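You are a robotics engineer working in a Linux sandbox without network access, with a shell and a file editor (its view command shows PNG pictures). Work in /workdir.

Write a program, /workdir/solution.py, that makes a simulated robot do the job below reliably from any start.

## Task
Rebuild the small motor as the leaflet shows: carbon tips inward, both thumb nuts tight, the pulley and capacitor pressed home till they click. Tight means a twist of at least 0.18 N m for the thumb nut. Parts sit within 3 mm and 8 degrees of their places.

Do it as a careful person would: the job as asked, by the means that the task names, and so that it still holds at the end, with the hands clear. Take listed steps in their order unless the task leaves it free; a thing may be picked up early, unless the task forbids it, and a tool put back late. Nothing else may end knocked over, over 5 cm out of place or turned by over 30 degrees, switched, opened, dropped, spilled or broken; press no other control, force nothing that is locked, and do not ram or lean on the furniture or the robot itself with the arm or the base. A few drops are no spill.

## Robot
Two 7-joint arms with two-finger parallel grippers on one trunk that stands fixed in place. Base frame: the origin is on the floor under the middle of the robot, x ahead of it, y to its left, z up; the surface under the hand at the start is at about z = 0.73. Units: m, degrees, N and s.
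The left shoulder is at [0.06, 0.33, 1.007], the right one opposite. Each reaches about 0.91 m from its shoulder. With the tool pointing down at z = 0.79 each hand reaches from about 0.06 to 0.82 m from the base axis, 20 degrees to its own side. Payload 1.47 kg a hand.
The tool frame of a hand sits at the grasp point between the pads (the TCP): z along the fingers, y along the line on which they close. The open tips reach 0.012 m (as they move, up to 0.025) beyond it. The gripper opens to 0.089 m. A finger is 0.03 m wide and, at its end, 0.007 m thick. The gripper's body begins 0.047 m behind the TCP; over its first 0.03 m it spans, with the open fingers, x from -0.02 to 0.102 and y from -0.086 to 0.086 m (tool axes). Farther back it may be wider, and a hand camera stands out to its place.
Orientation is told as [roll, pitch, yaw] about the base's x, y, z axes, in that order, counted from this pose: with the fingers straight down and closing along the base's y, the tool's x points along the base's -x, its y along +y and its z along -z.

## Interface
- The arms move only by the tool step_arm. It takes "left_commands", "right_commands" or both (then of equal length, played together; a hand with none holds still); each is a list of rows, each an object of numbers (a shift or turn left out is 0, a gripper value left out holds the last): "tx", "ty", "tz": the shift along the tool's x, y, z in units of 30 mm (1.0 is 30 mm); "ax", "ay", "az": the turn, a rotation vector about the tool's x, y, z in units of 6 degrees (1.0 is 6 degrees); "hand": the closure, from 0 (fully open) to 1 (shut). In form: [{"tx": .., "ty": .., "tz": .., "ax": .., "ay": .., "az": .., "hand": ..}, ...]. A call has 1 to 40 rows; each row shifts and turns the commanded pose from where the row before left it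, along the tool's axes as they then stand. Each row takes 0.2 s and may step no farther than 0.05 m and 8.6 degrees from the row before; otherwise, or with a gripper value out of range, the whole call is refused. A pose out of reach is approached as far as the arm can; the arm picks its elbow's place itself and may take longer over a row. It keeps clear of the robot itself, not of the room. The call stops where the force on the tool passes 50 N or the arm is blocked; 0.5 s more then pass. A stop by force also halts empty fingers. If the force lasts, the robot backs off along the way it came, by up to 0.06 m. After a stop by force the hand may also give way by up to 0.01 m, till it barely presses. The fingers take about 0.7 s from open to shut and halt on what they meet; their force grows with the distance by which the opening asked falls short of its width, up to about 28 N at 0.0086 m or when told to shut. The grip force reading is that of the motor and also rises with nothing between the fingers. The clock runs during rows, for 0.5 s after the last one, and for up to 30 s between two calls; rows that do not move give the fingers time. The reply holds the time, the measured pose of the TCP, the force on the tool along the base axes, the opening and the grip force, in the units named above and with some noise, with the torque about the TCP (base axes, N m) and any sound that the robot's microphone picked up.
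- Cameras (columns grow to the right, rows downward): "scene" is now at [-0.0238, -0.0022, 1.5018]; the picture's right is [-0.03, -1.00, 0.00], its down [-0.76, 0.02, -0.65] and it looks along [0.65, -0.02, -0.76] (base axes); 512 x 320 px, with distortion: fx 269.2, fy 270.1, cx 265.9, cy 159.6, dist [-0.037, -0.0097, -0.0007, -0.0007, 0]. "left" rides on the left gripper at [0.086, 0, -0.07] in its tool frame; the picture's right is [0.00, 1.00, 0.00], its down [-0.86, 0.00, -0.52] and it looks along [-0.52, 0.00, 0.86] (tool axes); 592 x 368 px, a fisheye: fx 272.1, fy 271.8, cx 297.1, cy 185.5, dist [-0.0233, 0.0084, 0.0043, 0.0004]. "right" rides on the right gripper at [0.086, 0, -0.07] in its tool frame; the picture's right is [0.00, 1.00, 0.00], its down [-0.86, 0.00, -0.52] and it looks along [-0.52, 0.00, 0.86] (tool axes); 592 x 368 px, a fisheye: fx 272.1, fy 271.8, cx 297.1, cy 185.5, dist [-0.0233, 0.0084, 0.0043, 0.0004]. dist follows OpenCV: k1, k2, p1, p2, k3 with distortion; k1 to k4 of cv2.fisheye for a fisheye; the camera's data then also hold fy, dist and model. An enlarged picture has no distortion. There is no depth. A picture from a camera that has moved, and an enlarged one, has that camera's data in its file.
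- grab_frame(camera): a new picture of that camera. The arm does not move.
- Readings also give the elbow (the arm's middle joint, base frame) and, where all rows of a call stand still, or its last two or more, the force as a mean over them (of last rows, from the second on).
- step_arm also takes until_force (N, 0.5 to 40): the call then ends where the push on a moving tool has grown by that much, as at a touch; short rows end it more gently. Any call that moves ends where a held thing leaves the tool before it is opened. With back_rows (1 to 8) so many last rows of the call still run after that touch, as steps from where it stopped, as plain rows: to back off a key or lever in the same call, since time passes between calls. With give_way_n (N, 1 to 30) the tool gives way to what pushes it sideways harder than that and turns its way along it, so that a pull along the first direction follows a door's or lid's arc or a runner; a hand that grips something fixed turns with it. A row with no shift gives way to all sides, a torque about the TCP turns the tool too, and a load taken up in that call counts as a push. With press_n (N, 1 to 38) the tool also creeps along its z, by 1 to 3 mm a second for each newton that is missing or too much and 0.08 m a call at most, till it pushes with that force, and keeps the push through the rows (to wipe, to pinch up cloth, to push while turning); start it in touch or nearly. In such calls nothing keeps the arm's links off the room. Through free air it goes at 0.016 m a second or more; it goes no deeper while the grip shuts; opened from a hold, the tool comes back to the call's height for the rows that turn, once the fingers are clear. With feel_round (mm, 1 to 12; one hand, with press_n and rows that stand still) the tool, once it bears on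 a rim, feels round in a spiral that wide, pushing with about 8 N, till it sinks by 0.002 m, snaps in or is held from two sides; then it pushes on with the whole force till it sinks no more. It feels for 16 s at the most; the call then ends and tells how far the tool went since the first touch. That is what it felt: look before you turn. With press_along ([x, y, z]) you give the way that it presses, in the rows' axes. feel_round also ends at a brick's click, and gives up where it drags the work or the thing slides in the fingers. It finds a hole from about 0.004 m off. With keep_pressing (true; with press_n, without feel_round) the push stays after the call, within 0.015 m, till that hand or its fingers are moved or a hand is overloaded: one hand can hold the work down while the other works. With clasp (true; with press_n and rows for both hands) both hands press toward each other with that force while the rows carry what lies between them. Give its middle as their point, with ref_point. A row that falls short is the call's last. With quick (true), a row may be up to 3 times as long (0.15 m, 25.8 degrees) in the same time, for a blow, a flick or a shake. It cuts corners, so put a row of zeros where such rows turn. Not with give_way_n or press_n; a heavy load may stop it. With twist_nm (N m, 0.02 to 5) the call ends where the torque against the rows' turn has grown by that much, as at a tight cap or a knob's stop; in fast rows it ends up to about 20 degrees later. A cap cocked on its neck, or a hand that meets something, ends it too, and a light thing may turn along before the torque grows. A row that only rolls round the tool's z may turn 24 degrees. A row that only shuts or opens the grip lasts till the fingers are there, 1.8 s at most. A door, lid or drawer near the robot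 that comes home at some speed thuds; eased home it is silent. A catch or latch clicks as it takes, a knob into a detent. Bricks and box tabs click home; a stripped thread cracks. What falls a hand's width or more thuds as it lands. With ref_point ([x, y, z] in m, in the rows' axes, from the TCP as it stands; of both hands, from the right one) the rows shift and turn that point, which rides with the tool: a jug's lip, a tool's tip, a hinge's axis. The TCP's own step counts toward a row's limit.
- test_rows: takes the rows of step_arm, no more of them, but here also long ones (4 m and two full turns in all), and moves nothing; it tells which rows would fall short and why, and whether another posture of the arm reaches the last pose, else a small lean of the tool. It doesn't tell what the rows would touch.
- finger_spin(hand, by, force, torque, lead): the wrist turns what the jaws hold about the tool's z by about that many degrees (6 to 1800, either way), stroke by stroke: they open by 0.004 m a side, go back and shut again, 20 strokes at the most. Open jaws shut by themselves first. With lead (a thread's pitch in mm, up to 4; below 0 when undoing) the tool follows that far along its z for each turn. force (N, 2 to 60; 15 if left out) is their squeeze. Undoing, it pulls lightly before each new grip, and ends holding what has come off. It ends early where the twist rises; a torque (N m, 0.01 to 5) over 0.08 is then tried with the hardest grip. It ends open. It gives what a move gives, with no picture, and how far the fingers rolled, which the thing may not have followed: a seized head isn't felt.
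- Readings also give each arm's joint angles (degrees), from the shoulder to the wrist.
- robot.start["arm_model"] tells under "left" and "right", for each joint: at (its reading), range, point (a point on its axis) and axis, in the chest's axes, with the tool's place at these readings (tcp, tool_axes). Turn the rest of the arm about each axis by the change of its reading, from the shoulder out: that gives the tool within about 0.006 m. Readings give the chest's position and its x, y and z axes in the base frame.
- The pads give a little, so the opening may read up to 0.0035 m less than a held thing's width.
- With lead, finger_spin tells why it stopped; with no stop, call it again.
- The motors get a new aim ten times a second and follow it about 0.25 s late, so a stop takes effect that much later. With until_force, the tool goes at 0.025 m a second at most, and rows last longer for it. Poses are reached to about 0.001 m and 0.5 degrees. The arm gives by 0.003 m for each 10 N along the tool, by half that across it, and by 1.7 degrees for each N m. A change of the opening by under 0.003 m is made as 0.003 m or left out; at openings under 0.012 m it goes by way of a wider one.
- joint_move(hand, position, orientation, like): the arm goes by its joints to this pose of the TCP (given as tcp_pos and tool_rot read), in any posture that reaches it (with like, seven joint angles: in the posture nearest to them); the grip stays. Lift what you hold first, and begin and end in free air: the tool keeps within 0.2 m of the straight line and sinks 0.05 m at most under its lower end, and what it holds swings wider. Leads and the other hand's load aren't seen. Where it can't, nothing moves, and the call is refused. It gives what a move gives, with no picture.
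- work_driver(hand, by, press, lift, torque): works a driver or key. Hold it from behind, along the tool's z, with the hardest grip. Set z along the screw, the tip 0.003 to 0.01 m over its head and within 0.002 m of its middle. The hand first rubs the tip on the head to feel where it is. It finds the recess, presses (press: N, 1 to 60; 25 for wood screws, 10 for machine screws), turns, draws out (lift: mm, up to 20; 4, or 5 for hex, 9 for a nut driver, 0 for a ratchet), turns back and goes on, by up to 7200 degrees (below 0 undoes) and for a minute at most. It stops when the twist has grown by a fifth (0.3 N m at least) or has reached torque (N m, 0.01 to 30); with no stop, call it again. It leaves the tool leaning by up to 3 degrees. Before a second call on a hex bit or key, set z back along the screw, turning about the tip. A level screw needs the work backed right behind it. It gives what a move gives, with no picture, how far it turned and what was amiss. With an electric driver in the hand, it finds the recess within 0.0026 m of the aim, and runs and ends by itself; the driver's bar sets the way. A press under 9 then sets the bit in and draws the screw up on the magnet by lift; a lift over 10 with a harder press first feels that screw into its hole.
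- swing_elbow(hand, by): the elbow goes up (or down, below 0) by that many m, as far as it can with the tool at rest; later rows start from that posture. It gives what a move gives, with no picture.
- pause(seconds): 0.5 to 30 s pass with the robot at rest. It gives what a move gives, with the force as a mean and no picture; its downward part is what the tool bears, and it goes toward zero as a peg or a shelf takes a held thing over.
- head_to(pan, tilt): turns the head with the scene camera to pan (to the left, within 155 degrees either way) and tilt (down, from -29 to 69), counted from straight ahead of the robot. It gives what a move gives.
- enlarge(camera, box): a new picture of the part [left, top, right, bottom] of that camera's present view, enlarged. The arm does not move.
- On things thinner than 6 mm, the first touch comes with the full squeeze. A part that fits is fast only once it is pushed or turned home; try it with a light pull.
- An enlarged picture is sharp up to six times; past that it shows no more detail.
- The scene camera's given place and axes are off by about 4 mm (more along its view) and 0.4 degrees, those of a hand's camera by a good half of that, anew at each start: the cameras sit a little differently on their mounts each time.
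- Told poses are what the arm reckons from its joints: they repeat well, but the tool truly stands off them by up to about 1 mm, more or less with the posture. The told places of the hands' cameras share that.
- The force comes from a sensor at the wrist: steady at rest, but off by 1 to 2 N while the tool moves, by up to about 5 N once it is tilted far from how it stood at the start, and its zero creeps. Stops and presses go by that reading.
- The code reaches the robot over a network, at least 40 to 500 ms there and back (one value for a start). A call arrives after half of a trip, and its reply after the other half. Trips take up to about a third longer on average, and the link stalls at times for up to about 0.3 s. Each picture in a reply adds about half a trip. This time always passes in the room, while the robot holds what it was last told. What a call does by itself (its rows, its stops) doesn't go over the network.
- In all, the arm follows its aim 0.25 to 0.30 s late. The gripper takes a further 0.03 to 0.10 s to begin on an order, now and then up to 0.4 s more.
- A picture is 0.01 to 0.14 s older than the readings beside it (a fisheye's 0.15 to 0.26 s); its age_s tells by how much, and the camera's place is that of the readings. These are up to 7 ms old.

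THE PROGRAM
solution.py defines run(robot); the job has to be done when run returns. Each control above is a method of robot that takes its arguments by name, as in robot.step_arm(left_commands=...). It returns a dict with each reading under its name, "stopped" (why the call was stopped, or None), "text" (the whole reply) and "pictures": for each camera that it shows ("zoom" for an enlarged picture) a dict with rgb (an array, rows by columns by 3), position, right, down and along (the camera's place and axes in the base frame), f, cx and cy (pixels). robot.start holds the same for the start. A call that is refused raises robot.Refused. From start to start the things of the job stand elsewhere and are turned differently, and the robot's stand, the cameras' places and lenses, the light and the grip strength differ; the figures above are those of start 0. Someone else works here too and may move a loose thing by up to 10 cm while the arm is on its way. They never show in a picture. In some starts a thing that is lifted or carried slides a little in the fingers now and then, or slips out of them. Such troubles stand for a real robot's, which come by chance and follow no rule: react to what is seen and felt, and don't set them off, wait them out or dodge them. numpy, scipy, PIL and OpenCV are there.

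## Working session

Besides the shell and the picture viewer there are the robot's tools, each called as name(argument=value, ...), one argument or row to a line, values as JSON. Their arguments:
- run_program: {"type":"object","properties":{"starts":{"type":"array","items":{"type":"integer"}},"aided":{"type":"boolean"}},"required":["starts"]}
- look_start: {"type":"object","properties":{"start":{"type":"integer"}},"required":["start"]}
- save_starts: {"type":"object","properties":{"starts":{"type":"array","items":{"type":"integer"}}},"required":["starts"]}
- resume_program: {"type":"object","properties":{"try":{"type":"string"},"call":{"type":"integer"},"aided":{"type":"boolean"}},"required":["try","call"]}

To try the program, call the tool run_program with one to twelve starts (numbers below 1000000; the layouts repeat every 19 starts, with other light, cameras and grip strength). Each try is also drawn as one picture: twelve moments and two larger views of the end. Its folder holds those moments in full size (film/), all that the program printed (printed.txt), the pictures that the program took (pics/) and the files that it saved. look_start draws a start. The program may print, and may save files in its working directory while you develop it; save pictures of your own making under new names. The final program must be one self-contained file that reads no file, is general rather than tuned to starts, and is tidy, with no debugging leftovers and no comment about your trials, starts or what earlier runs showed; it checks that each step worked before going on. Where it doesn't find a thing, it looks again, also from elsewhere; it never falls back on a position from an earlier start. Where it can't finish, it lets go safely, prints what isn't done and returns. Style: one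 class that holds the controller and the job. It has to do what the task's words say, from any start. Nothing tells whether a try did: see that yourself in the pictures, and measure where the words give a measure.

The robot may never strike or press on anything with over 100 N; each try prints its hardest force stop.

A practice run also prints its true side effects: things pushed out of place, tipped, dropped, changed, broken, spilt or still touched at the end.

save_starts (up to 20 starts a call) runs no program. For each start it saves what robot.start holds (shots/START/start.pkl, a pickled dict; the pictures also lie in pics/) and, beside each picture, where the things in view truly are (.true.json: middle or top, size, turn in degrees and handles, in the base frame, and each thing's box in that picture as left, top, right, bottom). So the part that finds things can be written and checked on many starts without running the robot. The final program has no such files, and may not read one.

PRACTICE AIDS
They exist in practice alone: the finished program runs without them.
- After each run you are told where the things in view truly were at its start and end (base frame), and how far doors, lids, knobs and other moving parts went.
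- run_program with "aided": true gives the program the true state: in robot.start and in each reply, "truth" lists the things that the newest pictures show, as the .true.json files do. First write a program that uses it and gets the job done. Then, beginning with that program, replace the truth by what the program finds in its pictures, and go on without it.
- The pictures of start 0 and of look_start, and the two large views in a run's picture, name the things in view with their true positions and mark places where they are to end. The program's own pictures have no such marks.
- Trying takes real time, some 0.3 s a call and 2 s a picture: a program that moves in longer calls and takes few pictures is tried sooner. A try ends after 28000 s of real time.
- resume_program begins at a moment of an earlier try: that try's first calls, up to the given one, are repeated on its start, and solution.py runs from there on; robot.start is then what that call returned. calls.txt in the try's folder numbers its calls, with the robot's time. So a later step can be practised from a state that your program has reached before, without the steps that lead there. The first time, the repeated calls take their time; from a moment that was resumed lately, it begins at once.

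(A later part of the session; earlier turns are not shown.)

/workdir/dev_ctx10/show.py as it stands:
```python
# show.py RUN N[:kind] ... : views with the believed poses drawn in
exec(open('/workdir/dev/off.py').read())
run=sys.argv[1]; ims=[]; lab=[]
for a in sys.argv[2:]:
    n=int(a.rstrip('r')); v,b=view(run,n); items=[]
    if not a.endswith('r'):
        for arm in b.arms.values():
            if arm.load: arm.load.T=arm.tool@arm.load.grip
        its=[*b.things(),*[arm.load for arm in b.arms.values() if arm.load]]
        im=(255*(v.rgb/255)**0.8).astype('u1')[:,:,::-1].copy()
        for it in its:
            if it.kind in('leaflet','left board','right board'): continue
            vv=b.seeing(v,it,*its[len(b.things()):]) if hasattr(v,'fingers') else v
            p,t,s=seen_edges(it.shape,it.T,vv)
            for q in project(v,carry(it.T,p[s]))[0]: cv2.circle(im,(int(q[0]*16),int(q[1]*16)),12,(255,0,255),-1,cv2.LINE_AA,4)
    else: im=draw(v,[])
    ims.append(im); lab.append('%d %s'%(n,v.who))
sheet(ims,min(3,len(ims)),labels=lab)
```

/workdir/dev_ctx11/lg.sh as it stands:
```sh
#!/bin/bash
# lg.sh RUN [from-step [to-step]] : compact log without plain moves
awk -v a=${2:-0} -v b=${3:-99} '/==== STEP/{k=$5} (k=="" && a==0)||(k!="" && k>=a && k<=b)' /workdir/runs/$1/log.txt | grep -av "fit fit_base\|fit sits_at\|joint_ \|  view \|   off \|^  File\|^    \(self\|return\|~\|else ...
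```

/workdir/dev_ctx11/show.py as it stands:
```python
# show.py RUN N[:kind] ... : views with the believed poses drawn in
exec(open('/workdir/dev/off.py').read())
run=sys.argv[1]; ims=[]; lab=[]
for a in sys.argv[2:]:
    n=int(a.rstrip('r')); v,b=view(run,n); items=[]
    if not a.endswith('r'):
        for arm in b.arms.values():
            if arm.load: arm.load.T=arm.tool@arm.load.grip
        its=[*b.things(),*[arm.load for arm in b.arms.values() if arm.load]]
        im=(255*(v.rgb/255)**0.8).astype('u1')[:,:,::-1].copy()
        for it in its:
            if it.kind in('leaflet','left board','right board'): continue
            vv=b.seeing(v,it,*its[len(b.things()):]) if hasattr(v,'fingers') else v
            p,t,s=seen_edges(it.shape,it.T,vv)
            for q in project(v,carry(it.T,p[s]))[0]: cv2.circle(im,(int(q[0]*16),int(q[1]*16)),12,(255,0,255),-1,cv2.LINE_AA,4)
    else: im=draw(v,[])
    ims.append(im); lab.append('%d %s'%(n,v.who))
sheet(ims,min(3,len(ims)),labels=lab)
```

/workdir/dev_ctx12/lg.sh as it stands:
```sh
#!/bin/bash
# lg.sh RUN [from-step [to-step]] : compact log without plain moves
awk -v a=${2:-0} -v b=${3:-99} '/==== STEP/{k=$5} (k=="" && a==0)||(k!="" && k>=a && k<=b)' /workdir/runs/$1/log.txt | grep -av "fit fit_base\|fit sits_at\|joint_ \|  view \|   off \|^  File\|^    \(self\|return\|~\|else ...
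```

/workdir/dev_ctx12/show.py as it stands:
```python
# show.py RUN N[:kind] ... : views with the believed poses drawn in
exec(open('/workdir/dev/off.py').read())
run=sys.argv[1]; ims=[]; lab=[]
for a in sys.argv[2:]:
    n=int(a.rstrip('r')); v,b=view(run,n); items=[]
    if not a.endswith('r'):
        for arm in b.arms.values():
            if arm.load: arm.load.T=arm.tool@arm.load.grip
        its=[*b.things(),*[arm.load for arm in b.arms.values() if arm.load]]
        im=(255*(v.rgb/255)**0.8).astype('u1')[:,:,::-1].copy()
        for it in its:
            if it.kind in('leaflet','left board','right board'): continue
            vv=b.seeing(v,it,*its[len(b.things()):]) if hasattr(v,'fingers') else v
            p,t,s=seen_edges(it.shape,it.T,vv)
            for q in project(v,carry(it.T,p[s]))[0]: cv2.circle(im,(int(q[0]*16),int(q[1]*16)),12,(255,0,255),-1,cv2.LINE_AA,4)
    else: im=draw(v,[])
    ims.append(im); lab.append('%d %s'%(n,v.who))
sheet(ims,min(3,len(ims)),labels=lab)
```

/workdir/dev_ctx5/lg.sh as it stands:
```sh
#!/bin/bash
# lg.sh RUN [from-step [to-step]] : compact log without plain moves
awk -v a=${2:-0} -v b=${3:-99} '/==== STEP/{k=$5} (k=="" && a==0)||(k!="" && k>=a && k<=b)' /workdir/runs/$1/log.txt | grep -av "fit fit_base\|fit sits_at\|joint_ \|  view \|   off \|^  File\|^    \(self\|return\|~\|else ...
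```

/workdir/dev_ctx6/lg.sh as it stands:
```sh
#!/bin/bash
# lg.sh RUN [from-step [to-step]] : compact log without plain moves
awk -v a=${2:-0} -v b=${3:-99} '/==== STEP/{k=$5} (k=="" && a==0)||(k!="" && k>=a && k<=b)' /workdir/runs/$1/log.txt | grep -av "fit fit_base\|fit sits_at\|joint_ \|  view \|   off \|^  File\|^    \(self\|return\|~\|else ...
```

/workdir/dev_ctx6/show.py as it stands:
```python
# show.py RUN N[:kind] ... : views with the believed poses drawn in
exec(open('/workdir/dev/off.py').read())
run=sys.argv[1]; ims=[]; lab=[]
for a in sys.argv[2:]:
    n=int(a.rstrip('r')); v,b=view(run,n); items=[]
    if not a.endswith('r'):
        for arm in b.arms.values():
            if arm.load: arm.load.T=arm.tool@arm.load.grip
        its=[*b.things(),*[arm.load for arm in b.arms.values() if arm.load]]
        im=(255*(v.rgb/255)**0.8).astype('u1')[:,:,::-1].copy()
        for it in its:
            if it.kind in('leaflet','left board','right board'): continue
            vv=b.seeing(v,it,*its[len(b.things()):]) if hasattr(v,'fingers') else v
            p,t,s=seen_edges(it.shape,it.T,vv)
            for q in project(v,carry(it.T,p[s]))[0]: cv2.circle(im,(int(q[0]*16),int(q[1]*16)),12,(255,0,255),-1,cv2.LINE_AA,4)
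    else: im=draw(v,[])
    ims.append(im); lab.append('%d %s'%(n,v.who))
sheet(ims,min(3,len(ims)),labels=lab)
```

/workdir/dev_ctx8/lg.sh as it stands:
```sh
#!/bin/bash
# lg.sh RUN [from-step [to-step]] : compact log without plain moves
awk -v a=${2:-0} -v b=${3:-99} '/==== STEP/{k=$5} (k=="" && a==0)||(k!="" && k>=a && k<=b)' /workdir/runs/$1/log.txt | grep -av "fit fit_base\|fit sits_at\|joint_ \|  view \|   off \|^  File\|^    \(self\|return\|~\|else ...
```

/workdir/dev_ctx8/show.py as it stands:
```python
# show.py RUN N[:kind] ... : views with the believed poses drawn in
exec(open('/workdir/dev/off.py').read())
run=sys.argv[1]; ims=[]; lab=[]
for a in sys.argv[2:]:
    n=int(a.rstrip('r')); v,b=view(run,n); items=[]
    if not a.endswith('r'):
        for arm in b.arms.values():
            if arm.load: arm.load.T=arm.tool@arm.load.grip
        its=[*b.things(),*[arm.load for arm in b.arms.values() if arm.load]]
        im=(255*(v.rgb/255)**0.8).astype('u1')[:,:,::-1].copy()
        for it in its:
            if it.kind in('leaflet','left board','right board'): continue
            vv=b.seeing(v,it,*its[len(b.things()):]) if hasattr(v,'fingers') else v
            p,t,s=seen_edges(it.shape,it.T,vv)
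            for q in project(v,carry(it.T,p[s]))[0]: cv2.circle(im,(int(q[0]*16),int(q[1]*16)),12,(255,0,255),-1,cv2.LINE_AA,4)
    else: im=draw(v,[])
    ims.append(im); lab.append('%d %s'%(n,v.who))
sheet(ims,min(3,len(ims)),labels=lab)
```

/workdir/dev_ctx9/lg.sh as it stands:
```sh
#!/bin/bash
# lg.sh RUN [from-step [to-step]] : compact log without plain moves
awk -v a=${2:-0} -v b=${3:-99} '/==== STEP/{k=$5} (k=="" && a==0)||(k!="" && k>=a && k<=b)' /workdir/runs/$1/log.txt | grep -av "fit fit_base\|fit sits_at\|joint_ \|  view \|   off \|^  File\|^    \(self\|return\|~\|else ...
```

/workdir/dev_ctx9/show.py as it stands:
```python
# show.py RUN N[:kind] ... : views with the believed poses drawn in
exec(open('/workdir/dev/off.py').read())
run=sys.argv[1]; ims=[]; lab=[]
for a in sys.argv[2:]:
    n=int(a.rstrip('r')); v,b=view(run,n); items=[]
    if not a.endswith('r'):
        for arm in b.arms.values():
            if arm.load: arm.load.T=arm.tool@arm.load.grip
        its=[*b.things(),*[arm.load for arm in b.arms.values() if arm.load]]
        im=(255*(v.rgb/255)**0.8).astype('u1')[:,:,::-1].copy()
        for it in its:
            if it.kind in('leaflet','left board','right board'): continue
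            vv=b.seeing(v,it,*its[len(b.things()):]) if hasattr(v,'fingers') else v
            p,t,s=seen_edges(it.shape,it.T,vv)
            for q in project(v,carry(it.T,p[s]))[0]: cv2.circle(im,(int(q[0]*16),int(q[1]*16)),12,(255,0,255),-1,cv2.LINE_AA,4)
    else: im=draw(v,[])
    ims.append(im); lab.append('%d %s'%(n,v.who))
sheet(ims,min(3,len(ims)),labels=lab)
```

```bash
cd /workdir; W=230 dev/lg.sh 036_start201 14 | head -120
```

```text
[331 727] ==== STEP 14 bearing call 331 
[335 740] note bearing sc1.12 [401.5 308.1 750.3] z[-0.48 0.01 0.88] 
[337 747] note bearing sc1.13 [399.5 300.5 740.8] z[-0.47 -0. 0.88] 
[337 747] plan bearing 6.3 left w 30 [-1. 0. 32.] yaw-180 lean-2 roll0 c1.2 l0.0 | yaw-135 lean-30 roll-0 c1.9 l3.6 
[339 751] step_a l 11 {'until_force': 6} [386.7 300.2 765.4] F [-0.2 -0.2 0.2]  w38.8 
[343 757] held sup0.94 sc1.09
[343 757] sight bearing [-0.3 0.8 0. ] [-0. 0.7 0. ] 
[346 764] step_a l 15 {'until_force': 6} [555.9 1.4 892.4] F [0.5 -0.1 -0.1]  w30.0 
[346 764] SHORT 3.6 gate 29.0 end 3.6 dF [0.3 -0.2 0.5]
[351 771] SITS False 2 
[353 777] note bearing sc1.21 [556.4 0.2 863.9] z[0.05 -0.04 1. ] 
[355 785] note bearing sc1.24 [555.6 -0.4 863.5] z[0.04 -0.07 1. ] 
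[355 785] spots [418. 3. 730.] [598. 303. 739.] [553. -492. 730.]
[355 785] !!!! SETBACK no way shows to take the bearing
[355 785] ==== STEP 14 bearing call 355 recover
[362 795] PARTS 5s bearing 0.72 [524 -56 734] up1.0;
[364 804] locate sc0.78 sup0.50
[364 804] locate sc0.76 sup0.48
[364 804] note bearing sc0.78 [510.9 -50.8 740.6] z[-0.03 0.03 -1. ] 
[364 804] ==== STEP 14 bearing call 364 
[366 814] locate sc0.78 sup0.49
[366 814] locate sc0.78 sup0.49
[366 814] note bearing sc0.78 [513.3 -54. 745.9] z[-0.04 0.02 -1. ] 
[366 814] spots [418. 3. 730.] [598. 303. 739.] [553. -492. 730.]
[368 827] follow sc0.60 sup1.00
[368 827] !!!! SETBACK the bearing does not lie as it did
[368 827] ==== STEP 14 bearing call 368 recover
[375 832] PARTS 5s bearing 1.07 [517 35 745] up0.6;
[375 832] ==== STEP 14 bearing call 375 
[377 844] note bearing sc0.97 [504.9 38.3 748. ] z[0.94 -0. 0.33] 
[377 844] spots [418. 3. 730.] [598. 303. 739.] [553. -492. 730.]
[379 853] follow sc0.00 sup0.00
[379 853] !!!! SETBACK the bearing does not lie as it did
[379 853] ==== STEP 14 bearing call 379 recover
[386 858] PARTS 5s bearing 0.93 [517 33 745] up0.6;
[386 858] ==== STEP 14 bearing call 386 
[392 878] note bearing sc1.02 [517.4 40.4 747.6] z[0.92 -0. 0.4 ] 
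[392 878] spots [418. 3. 730.] [598. 303. 739.] [553. -492. 730.]
[394 888] follow sc0.00 sup0.00
[394 888] !!!! SETBACK the bearing does not lie as it did
[394 888] ==== STEP 14 bearing call 394 recover
[401 892] PARTS 5s bearing 0.91 [411 -237 751] up0.6;
[401 892] ==== STEP 14 bearing call 401 
[403 904] note bearing sc1.00 [424.4 -233.3 754.5] z[0.97 -0. -0.25] 
[403 904] spots [418. 3. 730.] [598. 303. 739.] [553. -492. 730.]
[405 918] follow sc0.33 sup0.20
[405 918] !!!! SETBACK the bearing does not lie as it did
[405 918] ==== STEP 14 bearing call 405 recover
[413 931] PARTS 6s bearing 0.76 [411 -237 751] up0.6;
[419 954] note bearing sc1.00 [420.2 -240.7 755.1] z[-0.92 0. 0.39] 
[419 954] ==== STEP 14 bearing call 419 
[421 960] note bearing sc1.17 [426.7 -241.1 759.4] z[0.85 0. -0.52] 
[421 960] spots [418. 3. 730.] [598. 303. 739.] [553. -492. 730.]
[423 970] note bearing sc0.94 [425.7 -234.6 772.2] z[0.87 0.01 -0.5 ] 
[423 970] plan bearing 8.9 right w 30 [-8. 0. 31.] yaw-187 lean14 roll-13 c2.7 l0.0 | yaw-60 lean-45 roll0 c2.6 l3.8 
[425 974] step_a r 7 {'until_force': 6} [406.6 -237.1 792.6] F [0.3 -0.1 -1. ]  w39.2 
[427 976] !!!! SETBACK the fingers did not close on the bearing
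[427 976] ==== STEP 14 bearing call 427 recover
[435 982] PARTS 4s bearing 0.77 [411 -237 751] up0.6;
[437 994] locate sc0.84 sup0.36
[437 994] locate sc0.73 sup0.35
[437 994] note bearing sc0.84 [415.1 -237.7 754.8] z[0.95 0.08 0.31] 
[437 994] ==== STEP 14 bearing call 437 
[439 1003] locate sc0.80 sup0.36
[439 1003] note bearing sc1.07 [411.5 -275.1 757.2] z[1. -0. 0.] 
[439 1003] spots [418. 3. 730.] [598. 303. 739.] [553. -492. 730.]
[441 1018] follow sc0.24 sup0.12
[441 1018] !!!! SETBACK the bearing does not lie as it did
[441 1018] ==== STEP 14 bearing call 441 recover
[448 1022] PARTS 6s bearing 0.85 [519 51 742] up0.7;
[448 1022] ==== STEP 14 bearing call 448 
[450 1034] note bearing sc0.91 [519.8 44.8 745.7] z[0.94 0. -0.35] 
[450 1034] spots [418. 3. 730.] [598. 303. 739.] [553. -492. 730.]
[452 1044] follow sc0.00 sup0.00
[452 1044] !!!! SETBACK the bearing does not lie as it did
[452 1044] ==== STEP 14 bearing call 452 recover
[460 1049] PARTS 6s bearing 1.00 [411 265 752] up0.6;
[460 1049] ==== STEP 14 bearing call 460 
[462 1062] note bearing sc1.20 [426. 256.1 758.5] z[-0.87 -0. 0.5 ] 
[462 1062] spots [418. 3. 730.] [598. 303. 739.] [553. -492. 730.]
[468 1083] note bearing sc0.93 [419.1 263.9 754.8] z[-0.88 -0. 0.48] 
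[468 1083] plan bearing 10.1 left w 30 [-8. 0. 31.] yaw-187 lean15 roll-13 c3.9 l0.0 | yaw60 lean-45 roll0 c2.6 l3.8 
[470 1088] step_a l 10 {'until_force': 6} [399.6 261.5 774. ] F [0. 0. 0.]  w38.8 
[472 1090] !!!! SETBACK the fingers did not close on the bearing
[472 1090] ==== STEP 14 bearing call 472 recover
[480 1095] PARTS 6s bearing 0.77 [411 -237 751] up0.6;
[482 1106] locate sc0.82 sup0.38
[482 1106] locate sc0.84 sup0.38
[482 1106] note bearing sc0.82 [421.2 -257.5 753.8] z[-1. 0.06 0. ] 
[482 1106] ==== STEP 14 bearing call 482 
[484 1116] locate sc0.84 sup0.35
[484 1116] note bearing sc1.02 [422.6 -283.8 756.5] z[-0.99 0. 0.12] 
[484 1116] spots [418. 3. 730.] [598. 303. 739.] [553. -492. 730.]
[486 1128] follow sc0.24 sup0.15
[486 1128] !!!! SETBACK the bearing does not lie as it did
```

View /workdir/runs/036_start201/film.png

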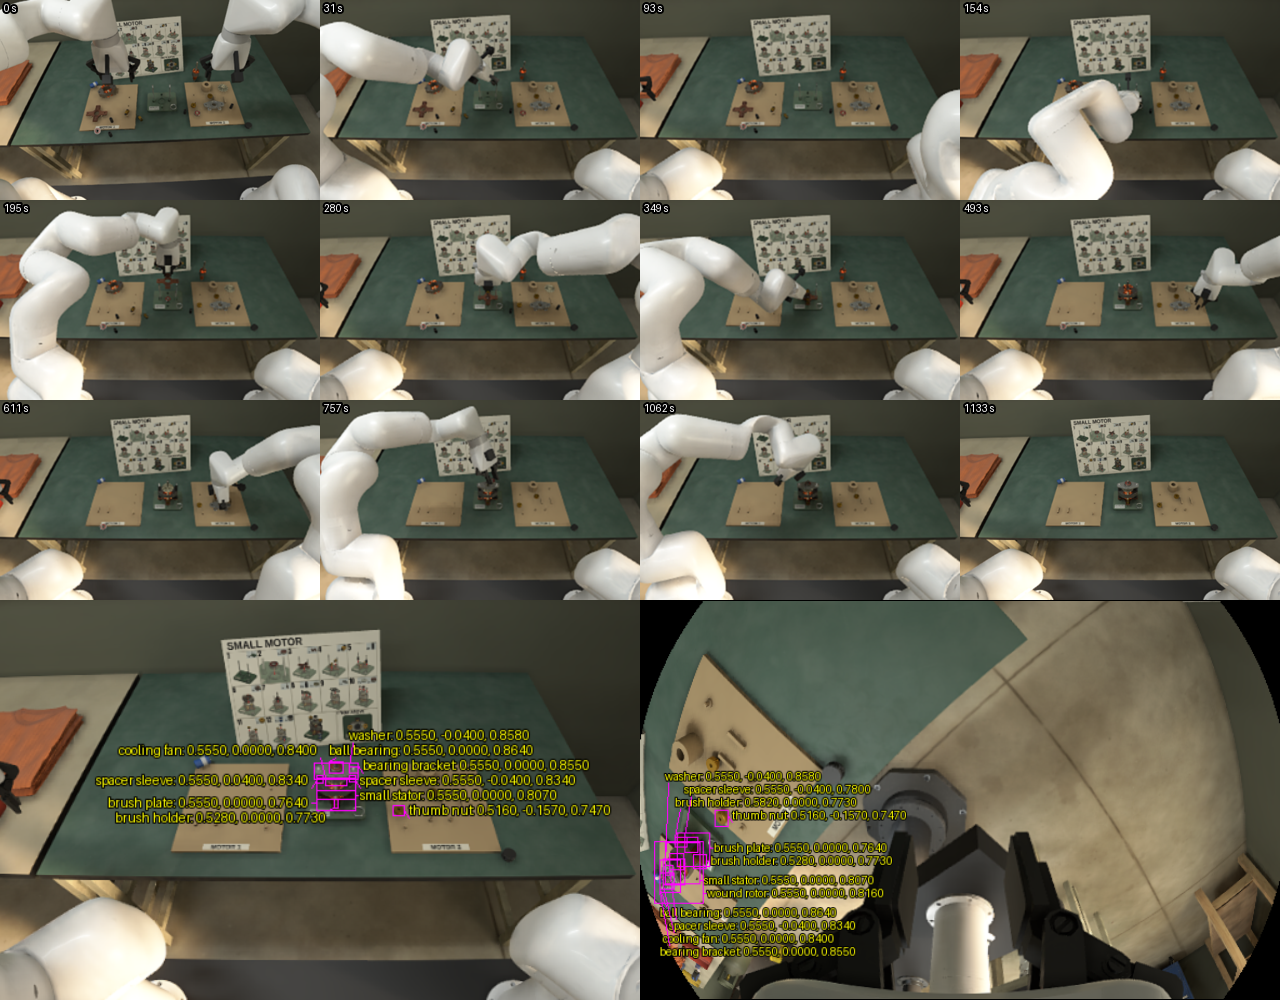

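```bash
cd /workdir; python dev/show.py 036_start201 353 355 377 403 423 462
```

```text
(no output)
```

View /tmp/m.png

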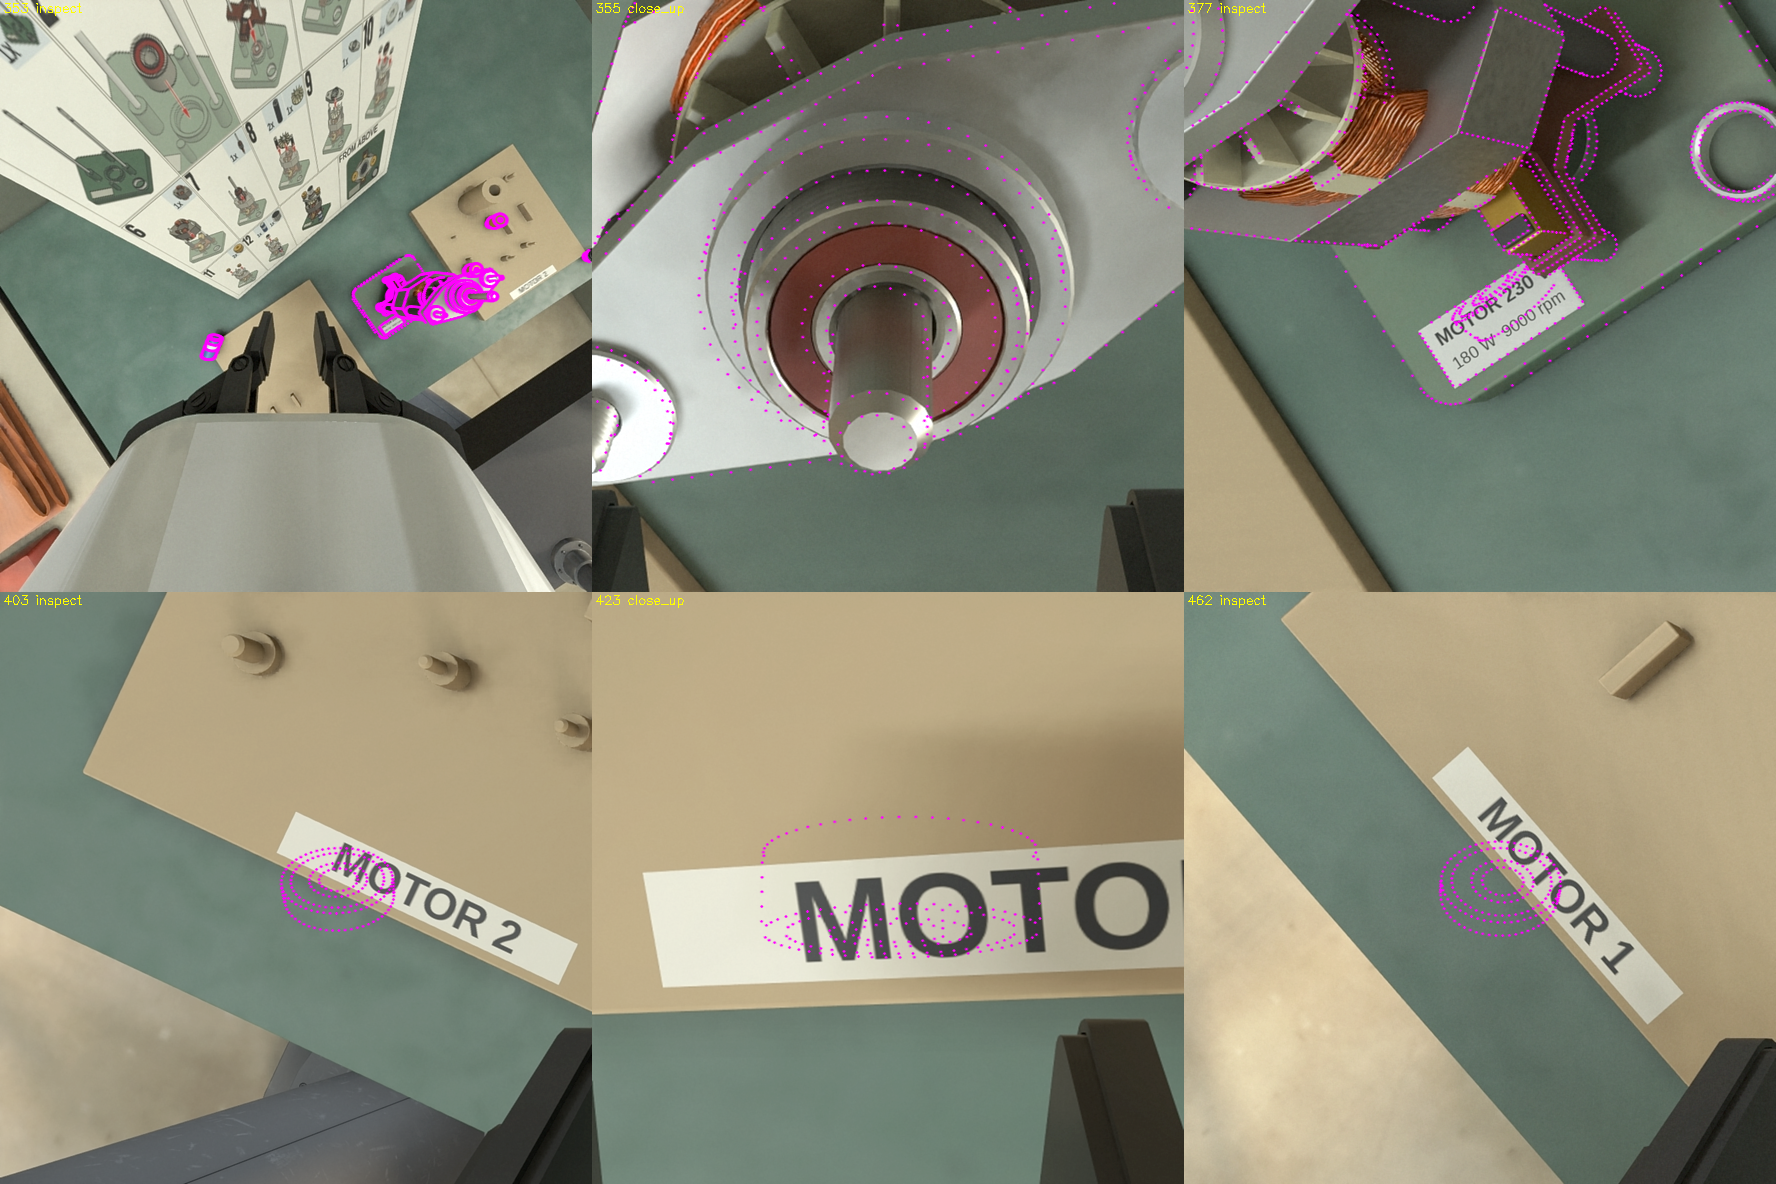

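```bash
cd /workdir; W=200 dev/lg.sh 036_start1001 12 13 | grep -a "SETBACK\|PARTS\|STEP\|locate\|note\|follow" | head -50; for r in 202:0 205:3 207:14; do echo "== $r"; W=200 dev/lg.sh 036_start${r%:*} ${r#*:} ${r#*:} | grep -av "MOUNT\|PARTS [0-9][0-9]s sl\|head_to\|fit " | head -24; done
```

```text
[282 632] ==== STEP 12 washer call 282 
[284 641] note washer sc1.11 [544.9 -283.1 752.1] z[0. -0. 1.] 
[286 646] note washer sc1.22 [543.2 -284. 748.1] z[0. -0. 1.] 
[301 669] ==== STEP 13 washer call 301 
[303 676] locate sc0.70 sup0.44
[303 676] locate sc0.70 sup0.44
[303 676] !!!! SETBACK the washer is not where it was
[303 676] ==== STEP 13 washer call 303 recover
[311 687] PARTS 4s washer 0.61 [466 -263 740] up1.0;
[313 696] locate sc0.59 sup0.35
[313 696] locate sc0.64 sup0.37
[313 696] !!!! SETBACK the washer is not where it was
[316 708] locate sc0.47 sup0.29
[316 708] PARTS 4s
[316 708] PARTS 5s
[319 729] locate sc0.41 sup0.25
[319 729] PARTS 4s
[319 729] PARTS 2s washer 0.81 [547 -26 858] up1.0;
[321 742] locate sc0.65 sup0.51
[321 742] locate sc0.64 sup0.41
[321 742] !!!! SETBACK the washer is not where it was
[327 758] PARTS 1s washer 0.96 [544 -335 748] up1.0;
[329 762] note washer sc1.15 [543.4 -334.8 748.1] z[0. -0. 1.] 
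[329 762] ==== STEP 13 washer call 329 
[331 768] note washer sc1.13 [545.5 -333. 752.2] z[0. -0. 1.] 
[333 773] note washer sc1.18 [543.1 -334.1 748.1] z[0. -0. 1.] 
== 202:0
[34 98] PARTS 64s pulley 1.17 [656 -48 749] up1.0; bracket 1.12 [645 -163 746] up-1.0; sleeve 1.12 [604 211 745] up1.0; sleeve 1.09 [488 362 754] up1.0; plate 1.08 [566 423 752] up1.0; sleeve 1.07 [70
[34 98] ==== STEP 0 bearing call 34 
[36 136] note bearing sc1.05 [521.8 -73.4 743.8] z[0. -0. -1.] 
[38 142] note bearing sc1.23 [521.1 -73.2 743.8] z[0. -0. -1.] 
[38 142] plan bearing 7.0 left w 30 [8. 0. 31.] yaw-223 lean45 roll0 c0.7 l0.0 | yaw-180 lean45 roll0 c2.6 l2.7 
[40 147] step_a l 9 {'until_force': 6} [515.6 -67.7 769.7] F [-0.8 0.7 -0.2]  w39.1 
[42 149] !!!! SETBACK the fingers did not close on the bearing
[42 149] ==== STEP 0 bearing call 42 recover
[49 155] PARTS 1s bearing 1.02 [558 204 734] up1.0; bearing 0.91 [548 -90 744] up1.0;
[49 155] ==== STEP 0 bearing call 49 
[51 165] note bearing sc1.11 [558.8 203.8 734.4] z[0. 0. 1.] 
[53 171] note bearing sc1.42 [559.5 203.6 734.4] z[0. 0. 1.] 
[53 171] plan bearing 7.2 right w 30 [8. 0. 31.] yaw-136 lean45 roll-0 c0.9 l0.0 | yaw-180 lean45 roll0 c2.6 l2.7 
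[55 176] step_a r 9 {'until_force': 6} [554.1 197.5 760.4] F [-0.7 0.6 0.3]  w38.8 
[59 181] held sup1.00 sc1.26
[59 181] sight bearing [0.1 0.6 0.3] [0. 0.2 0. ] 
[61 190] step_a r 25 {'until_force': 8} [646.8 101. 784.8] F [-0.1 0.2 0.2]  w30.0 
[65 196] step_a r 5 {'until_force': 6} [647.1 100.7 777.7] F [0.2 -0.1 0.1]  w30.0 
[65 196] SHORT 2.8 gate 4.0 end 2.7 dF [0.5 0.1 -0.1]
[70 203] SITS True 2 
== 205:3
[120 310] ==== STEP 3 holder call 120 
[124 323] note holder sc1.09 [482.4 53.6 738.3] z[-0. 0. 1.] 
[126 330] follow sc0.09 sup0.02
[126 330] !!!! SETBACK the holder does not lie as it did
[126 330] ==== STEP 3 holder call 126 recover
[135 343] PARTS 12s holder 0.98 [423 35 738] up1.0;
[135 343] ==== STEP 3 holder call 135 
[137 364] note holder sc1.22 [422.7 34.7 738.3] z[0. -0. 1.] 
[139 372] note holder sc1.17 [423. 35.4 738.3] z[0. 0. 1.] 
[139 372] plan holder 2.3 right w 12 [0. -7. 34.] yaw14 lean15 roll-0 c2.2 l0.0 | yaw-180 lean15 roll0 c0.1 l0.0 
[141 376] step_a r 9 {'until_force': 6} [433. 38. 763.4] F [0.8 0.3 0.3]  w21.2 
[145 386] held sup0.94 sc1.01
[145 386] sight holder [-1.8 0.9 -0.8] [0.2 0.6 -0.3] 
[147 393] step_a r 21 {'until_force': 8} [519.5 -51.1 807.6] F [-0.3 0.1 -0.6]  w12.0 
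[151 399] step_a r 9 {'until_force': 6} [519.3 -49.9 798.5] F [-1.1 -1. 4.2]  w12.0 
[151 399] SHORT 0.2 gate 4.0 end -2.0 dF [-0.9 -1.1 5.1]
[157 407] SITS True 2 
[157 407] SITS True 2 
== 207:14
[357 776] ==== STEP 14 bearing call 357 
[361 789] note bearing sc1.12 [405.7 288. 743.5] z[0. 0. -1.] 
[363 796] follow sc0.08 sup0.00
[363 796] !!!! SETBACK the bearing does not lie as it did
[363 796] ==== STEP 14 bearing call 363 recover
[370 800] PARTS 1s bearing 0.95 [461 343 743] up1.0;
[370 800] ==== STEP 14 bearing call 370 
[372 808] note bearing sc1.14 [459. 343.3 743.5] z[-0. -0. 1.] 
[374 815] note bearing sc1.22 [459.6 343.5 743.5] z[-0. -0. 1.] 
[374 815] plan bearing 2.5 left w 30 [0. 0. 27.] yaw-133 lean0 roll-0 c0.1 l0.0 | yaw-210 lean-0 roll0 c1.0 l3.2 
[376 819] step_a l 9 {'until_force': 6} [459.2 343.8 765.9] F [0.7 -0.6 -0.8]  w38.4 
[380 825] held sup0.91 sc1.17
[380 825] sight bearing [0.2 0.3 0. ] [-0. 1.3 0. ] 
[383 831] step_a l 15 {'until_force': 6} [555.2 99.3 887.1] F [0.4 -0.3 -0.6]  w29.1 
[383 831] SHORT 3.4 gate 29.0 end 3.2 dF [0. 0.3 0.4]
[388 838] SITS True 2 
```

```bash
cd /workdir; grep -a -A3 "locate sc" runs/03[2-6]*/log.txt | grep -a "locate sc\|note\|SETBACK" | grep -av "start1001\|start201" | sed 's/  */ /g; s/log.txt.//' | cut -c6-120 | head -70
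```

```text
032_start1003/[180 471] locate sc0.90 sup0.74
032_start1003/[180 471] note rotor sc0.90 [ 671.4 -260.3 809.3] z[-0. -0.04 1. ] ERR[ 0.4 -0.3 0.3] tilt 2.3/0
032_start1003/[382 920] locate sc0.08 sup0.00
032_start1003/[382 920] !!!! SETBACK the nut is not where it was
032_start1009/[396 950] locate sc0.03 sup0.00
032_start1009/[396 950] !!!! SETBACK the nut is not where it was
032_start1021/[391 924] locate sc0.03 sup0.01
032_start1021/[391 924] !!!! SETBACK the nut is not where it was
032_start90/[149 441] locate sc0.38 sup0.35
032_start90/[152 454] locate sc0.57 sup0.61
032_start90/[159 487] locate sc0.27 sup0.23
032_start90/[159 487] !!!! SETBACK the holder is not where it was
032_start90/[169 518] locate sc0.59 sup0.55
032_start90/[172 534] locate sc0.45 sup0.43
032_start90/[187 607] locate sc0.27 sup0.21
032_start90/[187 607] !!!! SETBACK the holder is not where it was
032_start90/[197 638] locate sc0.50 sup0.44
032_start90/[204 666] locate sc0.44 sup0.44
032_start90/[218 751] locate sc0.04 sup0.00
032_start90/[218 751] !!!! SETBACK the holder is not where it was
032_start90/[227 782] locate sc0.37 sup0.36
032_start90/[230 798] locate sc0.47 sup0.43
032_start90/[257 912] locate sc0.49 sup0.45
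032_start90/[260 927] locate sc0.44 sup0.38
032_start90/[264 944] locate sc0.41 sup0.22
032_start90/[264 944] !!!! SETBACK the holder is not where it was
032_start90/[273 968] locate sc0.36 sup0.29
032_start90/[276 980] locate sc0.59 sup0.62
032_start90/[307 1088] locate sc0.28 sup0.25
032_start90/[310 1100] locate sc0.62 sup0.62
032_start90/[342 1210] locate sc0.45 sup0.39
032_start90/[345 1224] locate sc0.35 sup0.35
032_start90/[377 1328] locate sc0.27 sup0.17
032_start90/[377 1328] !!!! SETBACK the holder is not where it was
032_start90/[380 1341] locate sc0.45 sup0.37
032_start90/[383 1356] locate sc0.39 sup0.36
033_start1003/[129 352] locate sc0.51 sup0.50
033_start1003/[129 352] !!!! SETBACK the holder is not where it was
034_start1007/[412 1156] locate sc0.90 sup0.77
034_start1007/[412 1156] note nut sc0.90 [ 464.8 -228.3 746.7] z[-0. 0. 1.] ERR[-3.2 2.7 -0.3] tilt 0.0/0
034_start90/[536 1704] locate sc0.66 sup0.41
034_start90/[536 1704] !!!! SETBACK the pulley is not where it was
034_start90/[545 1726] locate sc0.63 sup0.36
034_start90/[545 1726] !!!! SETBACK the pulley is not where it was
034_start90/[548 1740] locate sc0.37 sup0.26
034_start90/[551 1760] locate sc0.36 sup0.28
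034_start90/[555 1779] locate sc0.05 sup0.02
034_start90/[555 1779] !!!! SETBACK the pulley is not where it was
034_start90/[565 1805] locate sc0.40 sup0.35
034_start90/[565 1805] !!!! SETBACK the pulley is not where it was
034_start90/[568 1816] locate sc0.45 sup0.34
034_start90/[571 1832] locate sc0.48 sup0.41
034_start90/[576 1864] locate sc0.57 sup0.48
034_start90/[576 1864] !!!! SETBACK the pulley is not where it was
034_start90/[589 1898] locate sc0.51 sup0.47
034_start90/[589 1898] !!!! SETBACK the pulley is not where it was
034_start90/[591 1907] locate sc0.42 sup0.33
034_start90/[593 1920] locate sc0.90 sup0.71
034_start90/[593 1920] note pulley sc0.90 [654.5 35.7 762.3] z[ 0.82 -0.01 0.57] 
034_start90/[605 1959] locate sc0.53 sup0.47
034_start90/[605 1959] !!!! SETBACK the pulley is not where it was
034_start90/[607 1965] locate sc0.55 sup0.46
034_start90/[610 1984] locate sc0.41 sup0.30
034_start90/[614 2007] locate sc0.39 sup0.40
034_start90/[614 2007] !!!! SETBACK the pulley is not where it was
034_start90/[624 2033] locate sc0.38 sup0.30
034_start90/[624 2033] !!!! SETBACK the pulley is not where it was
034_start90/[627 2044] locate sc0.54 sup0.46
034_start90/[630 2065] locate sc0.50 sup0.35
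034_start90/[634 2086] locate sc0.55 sup0.44
```

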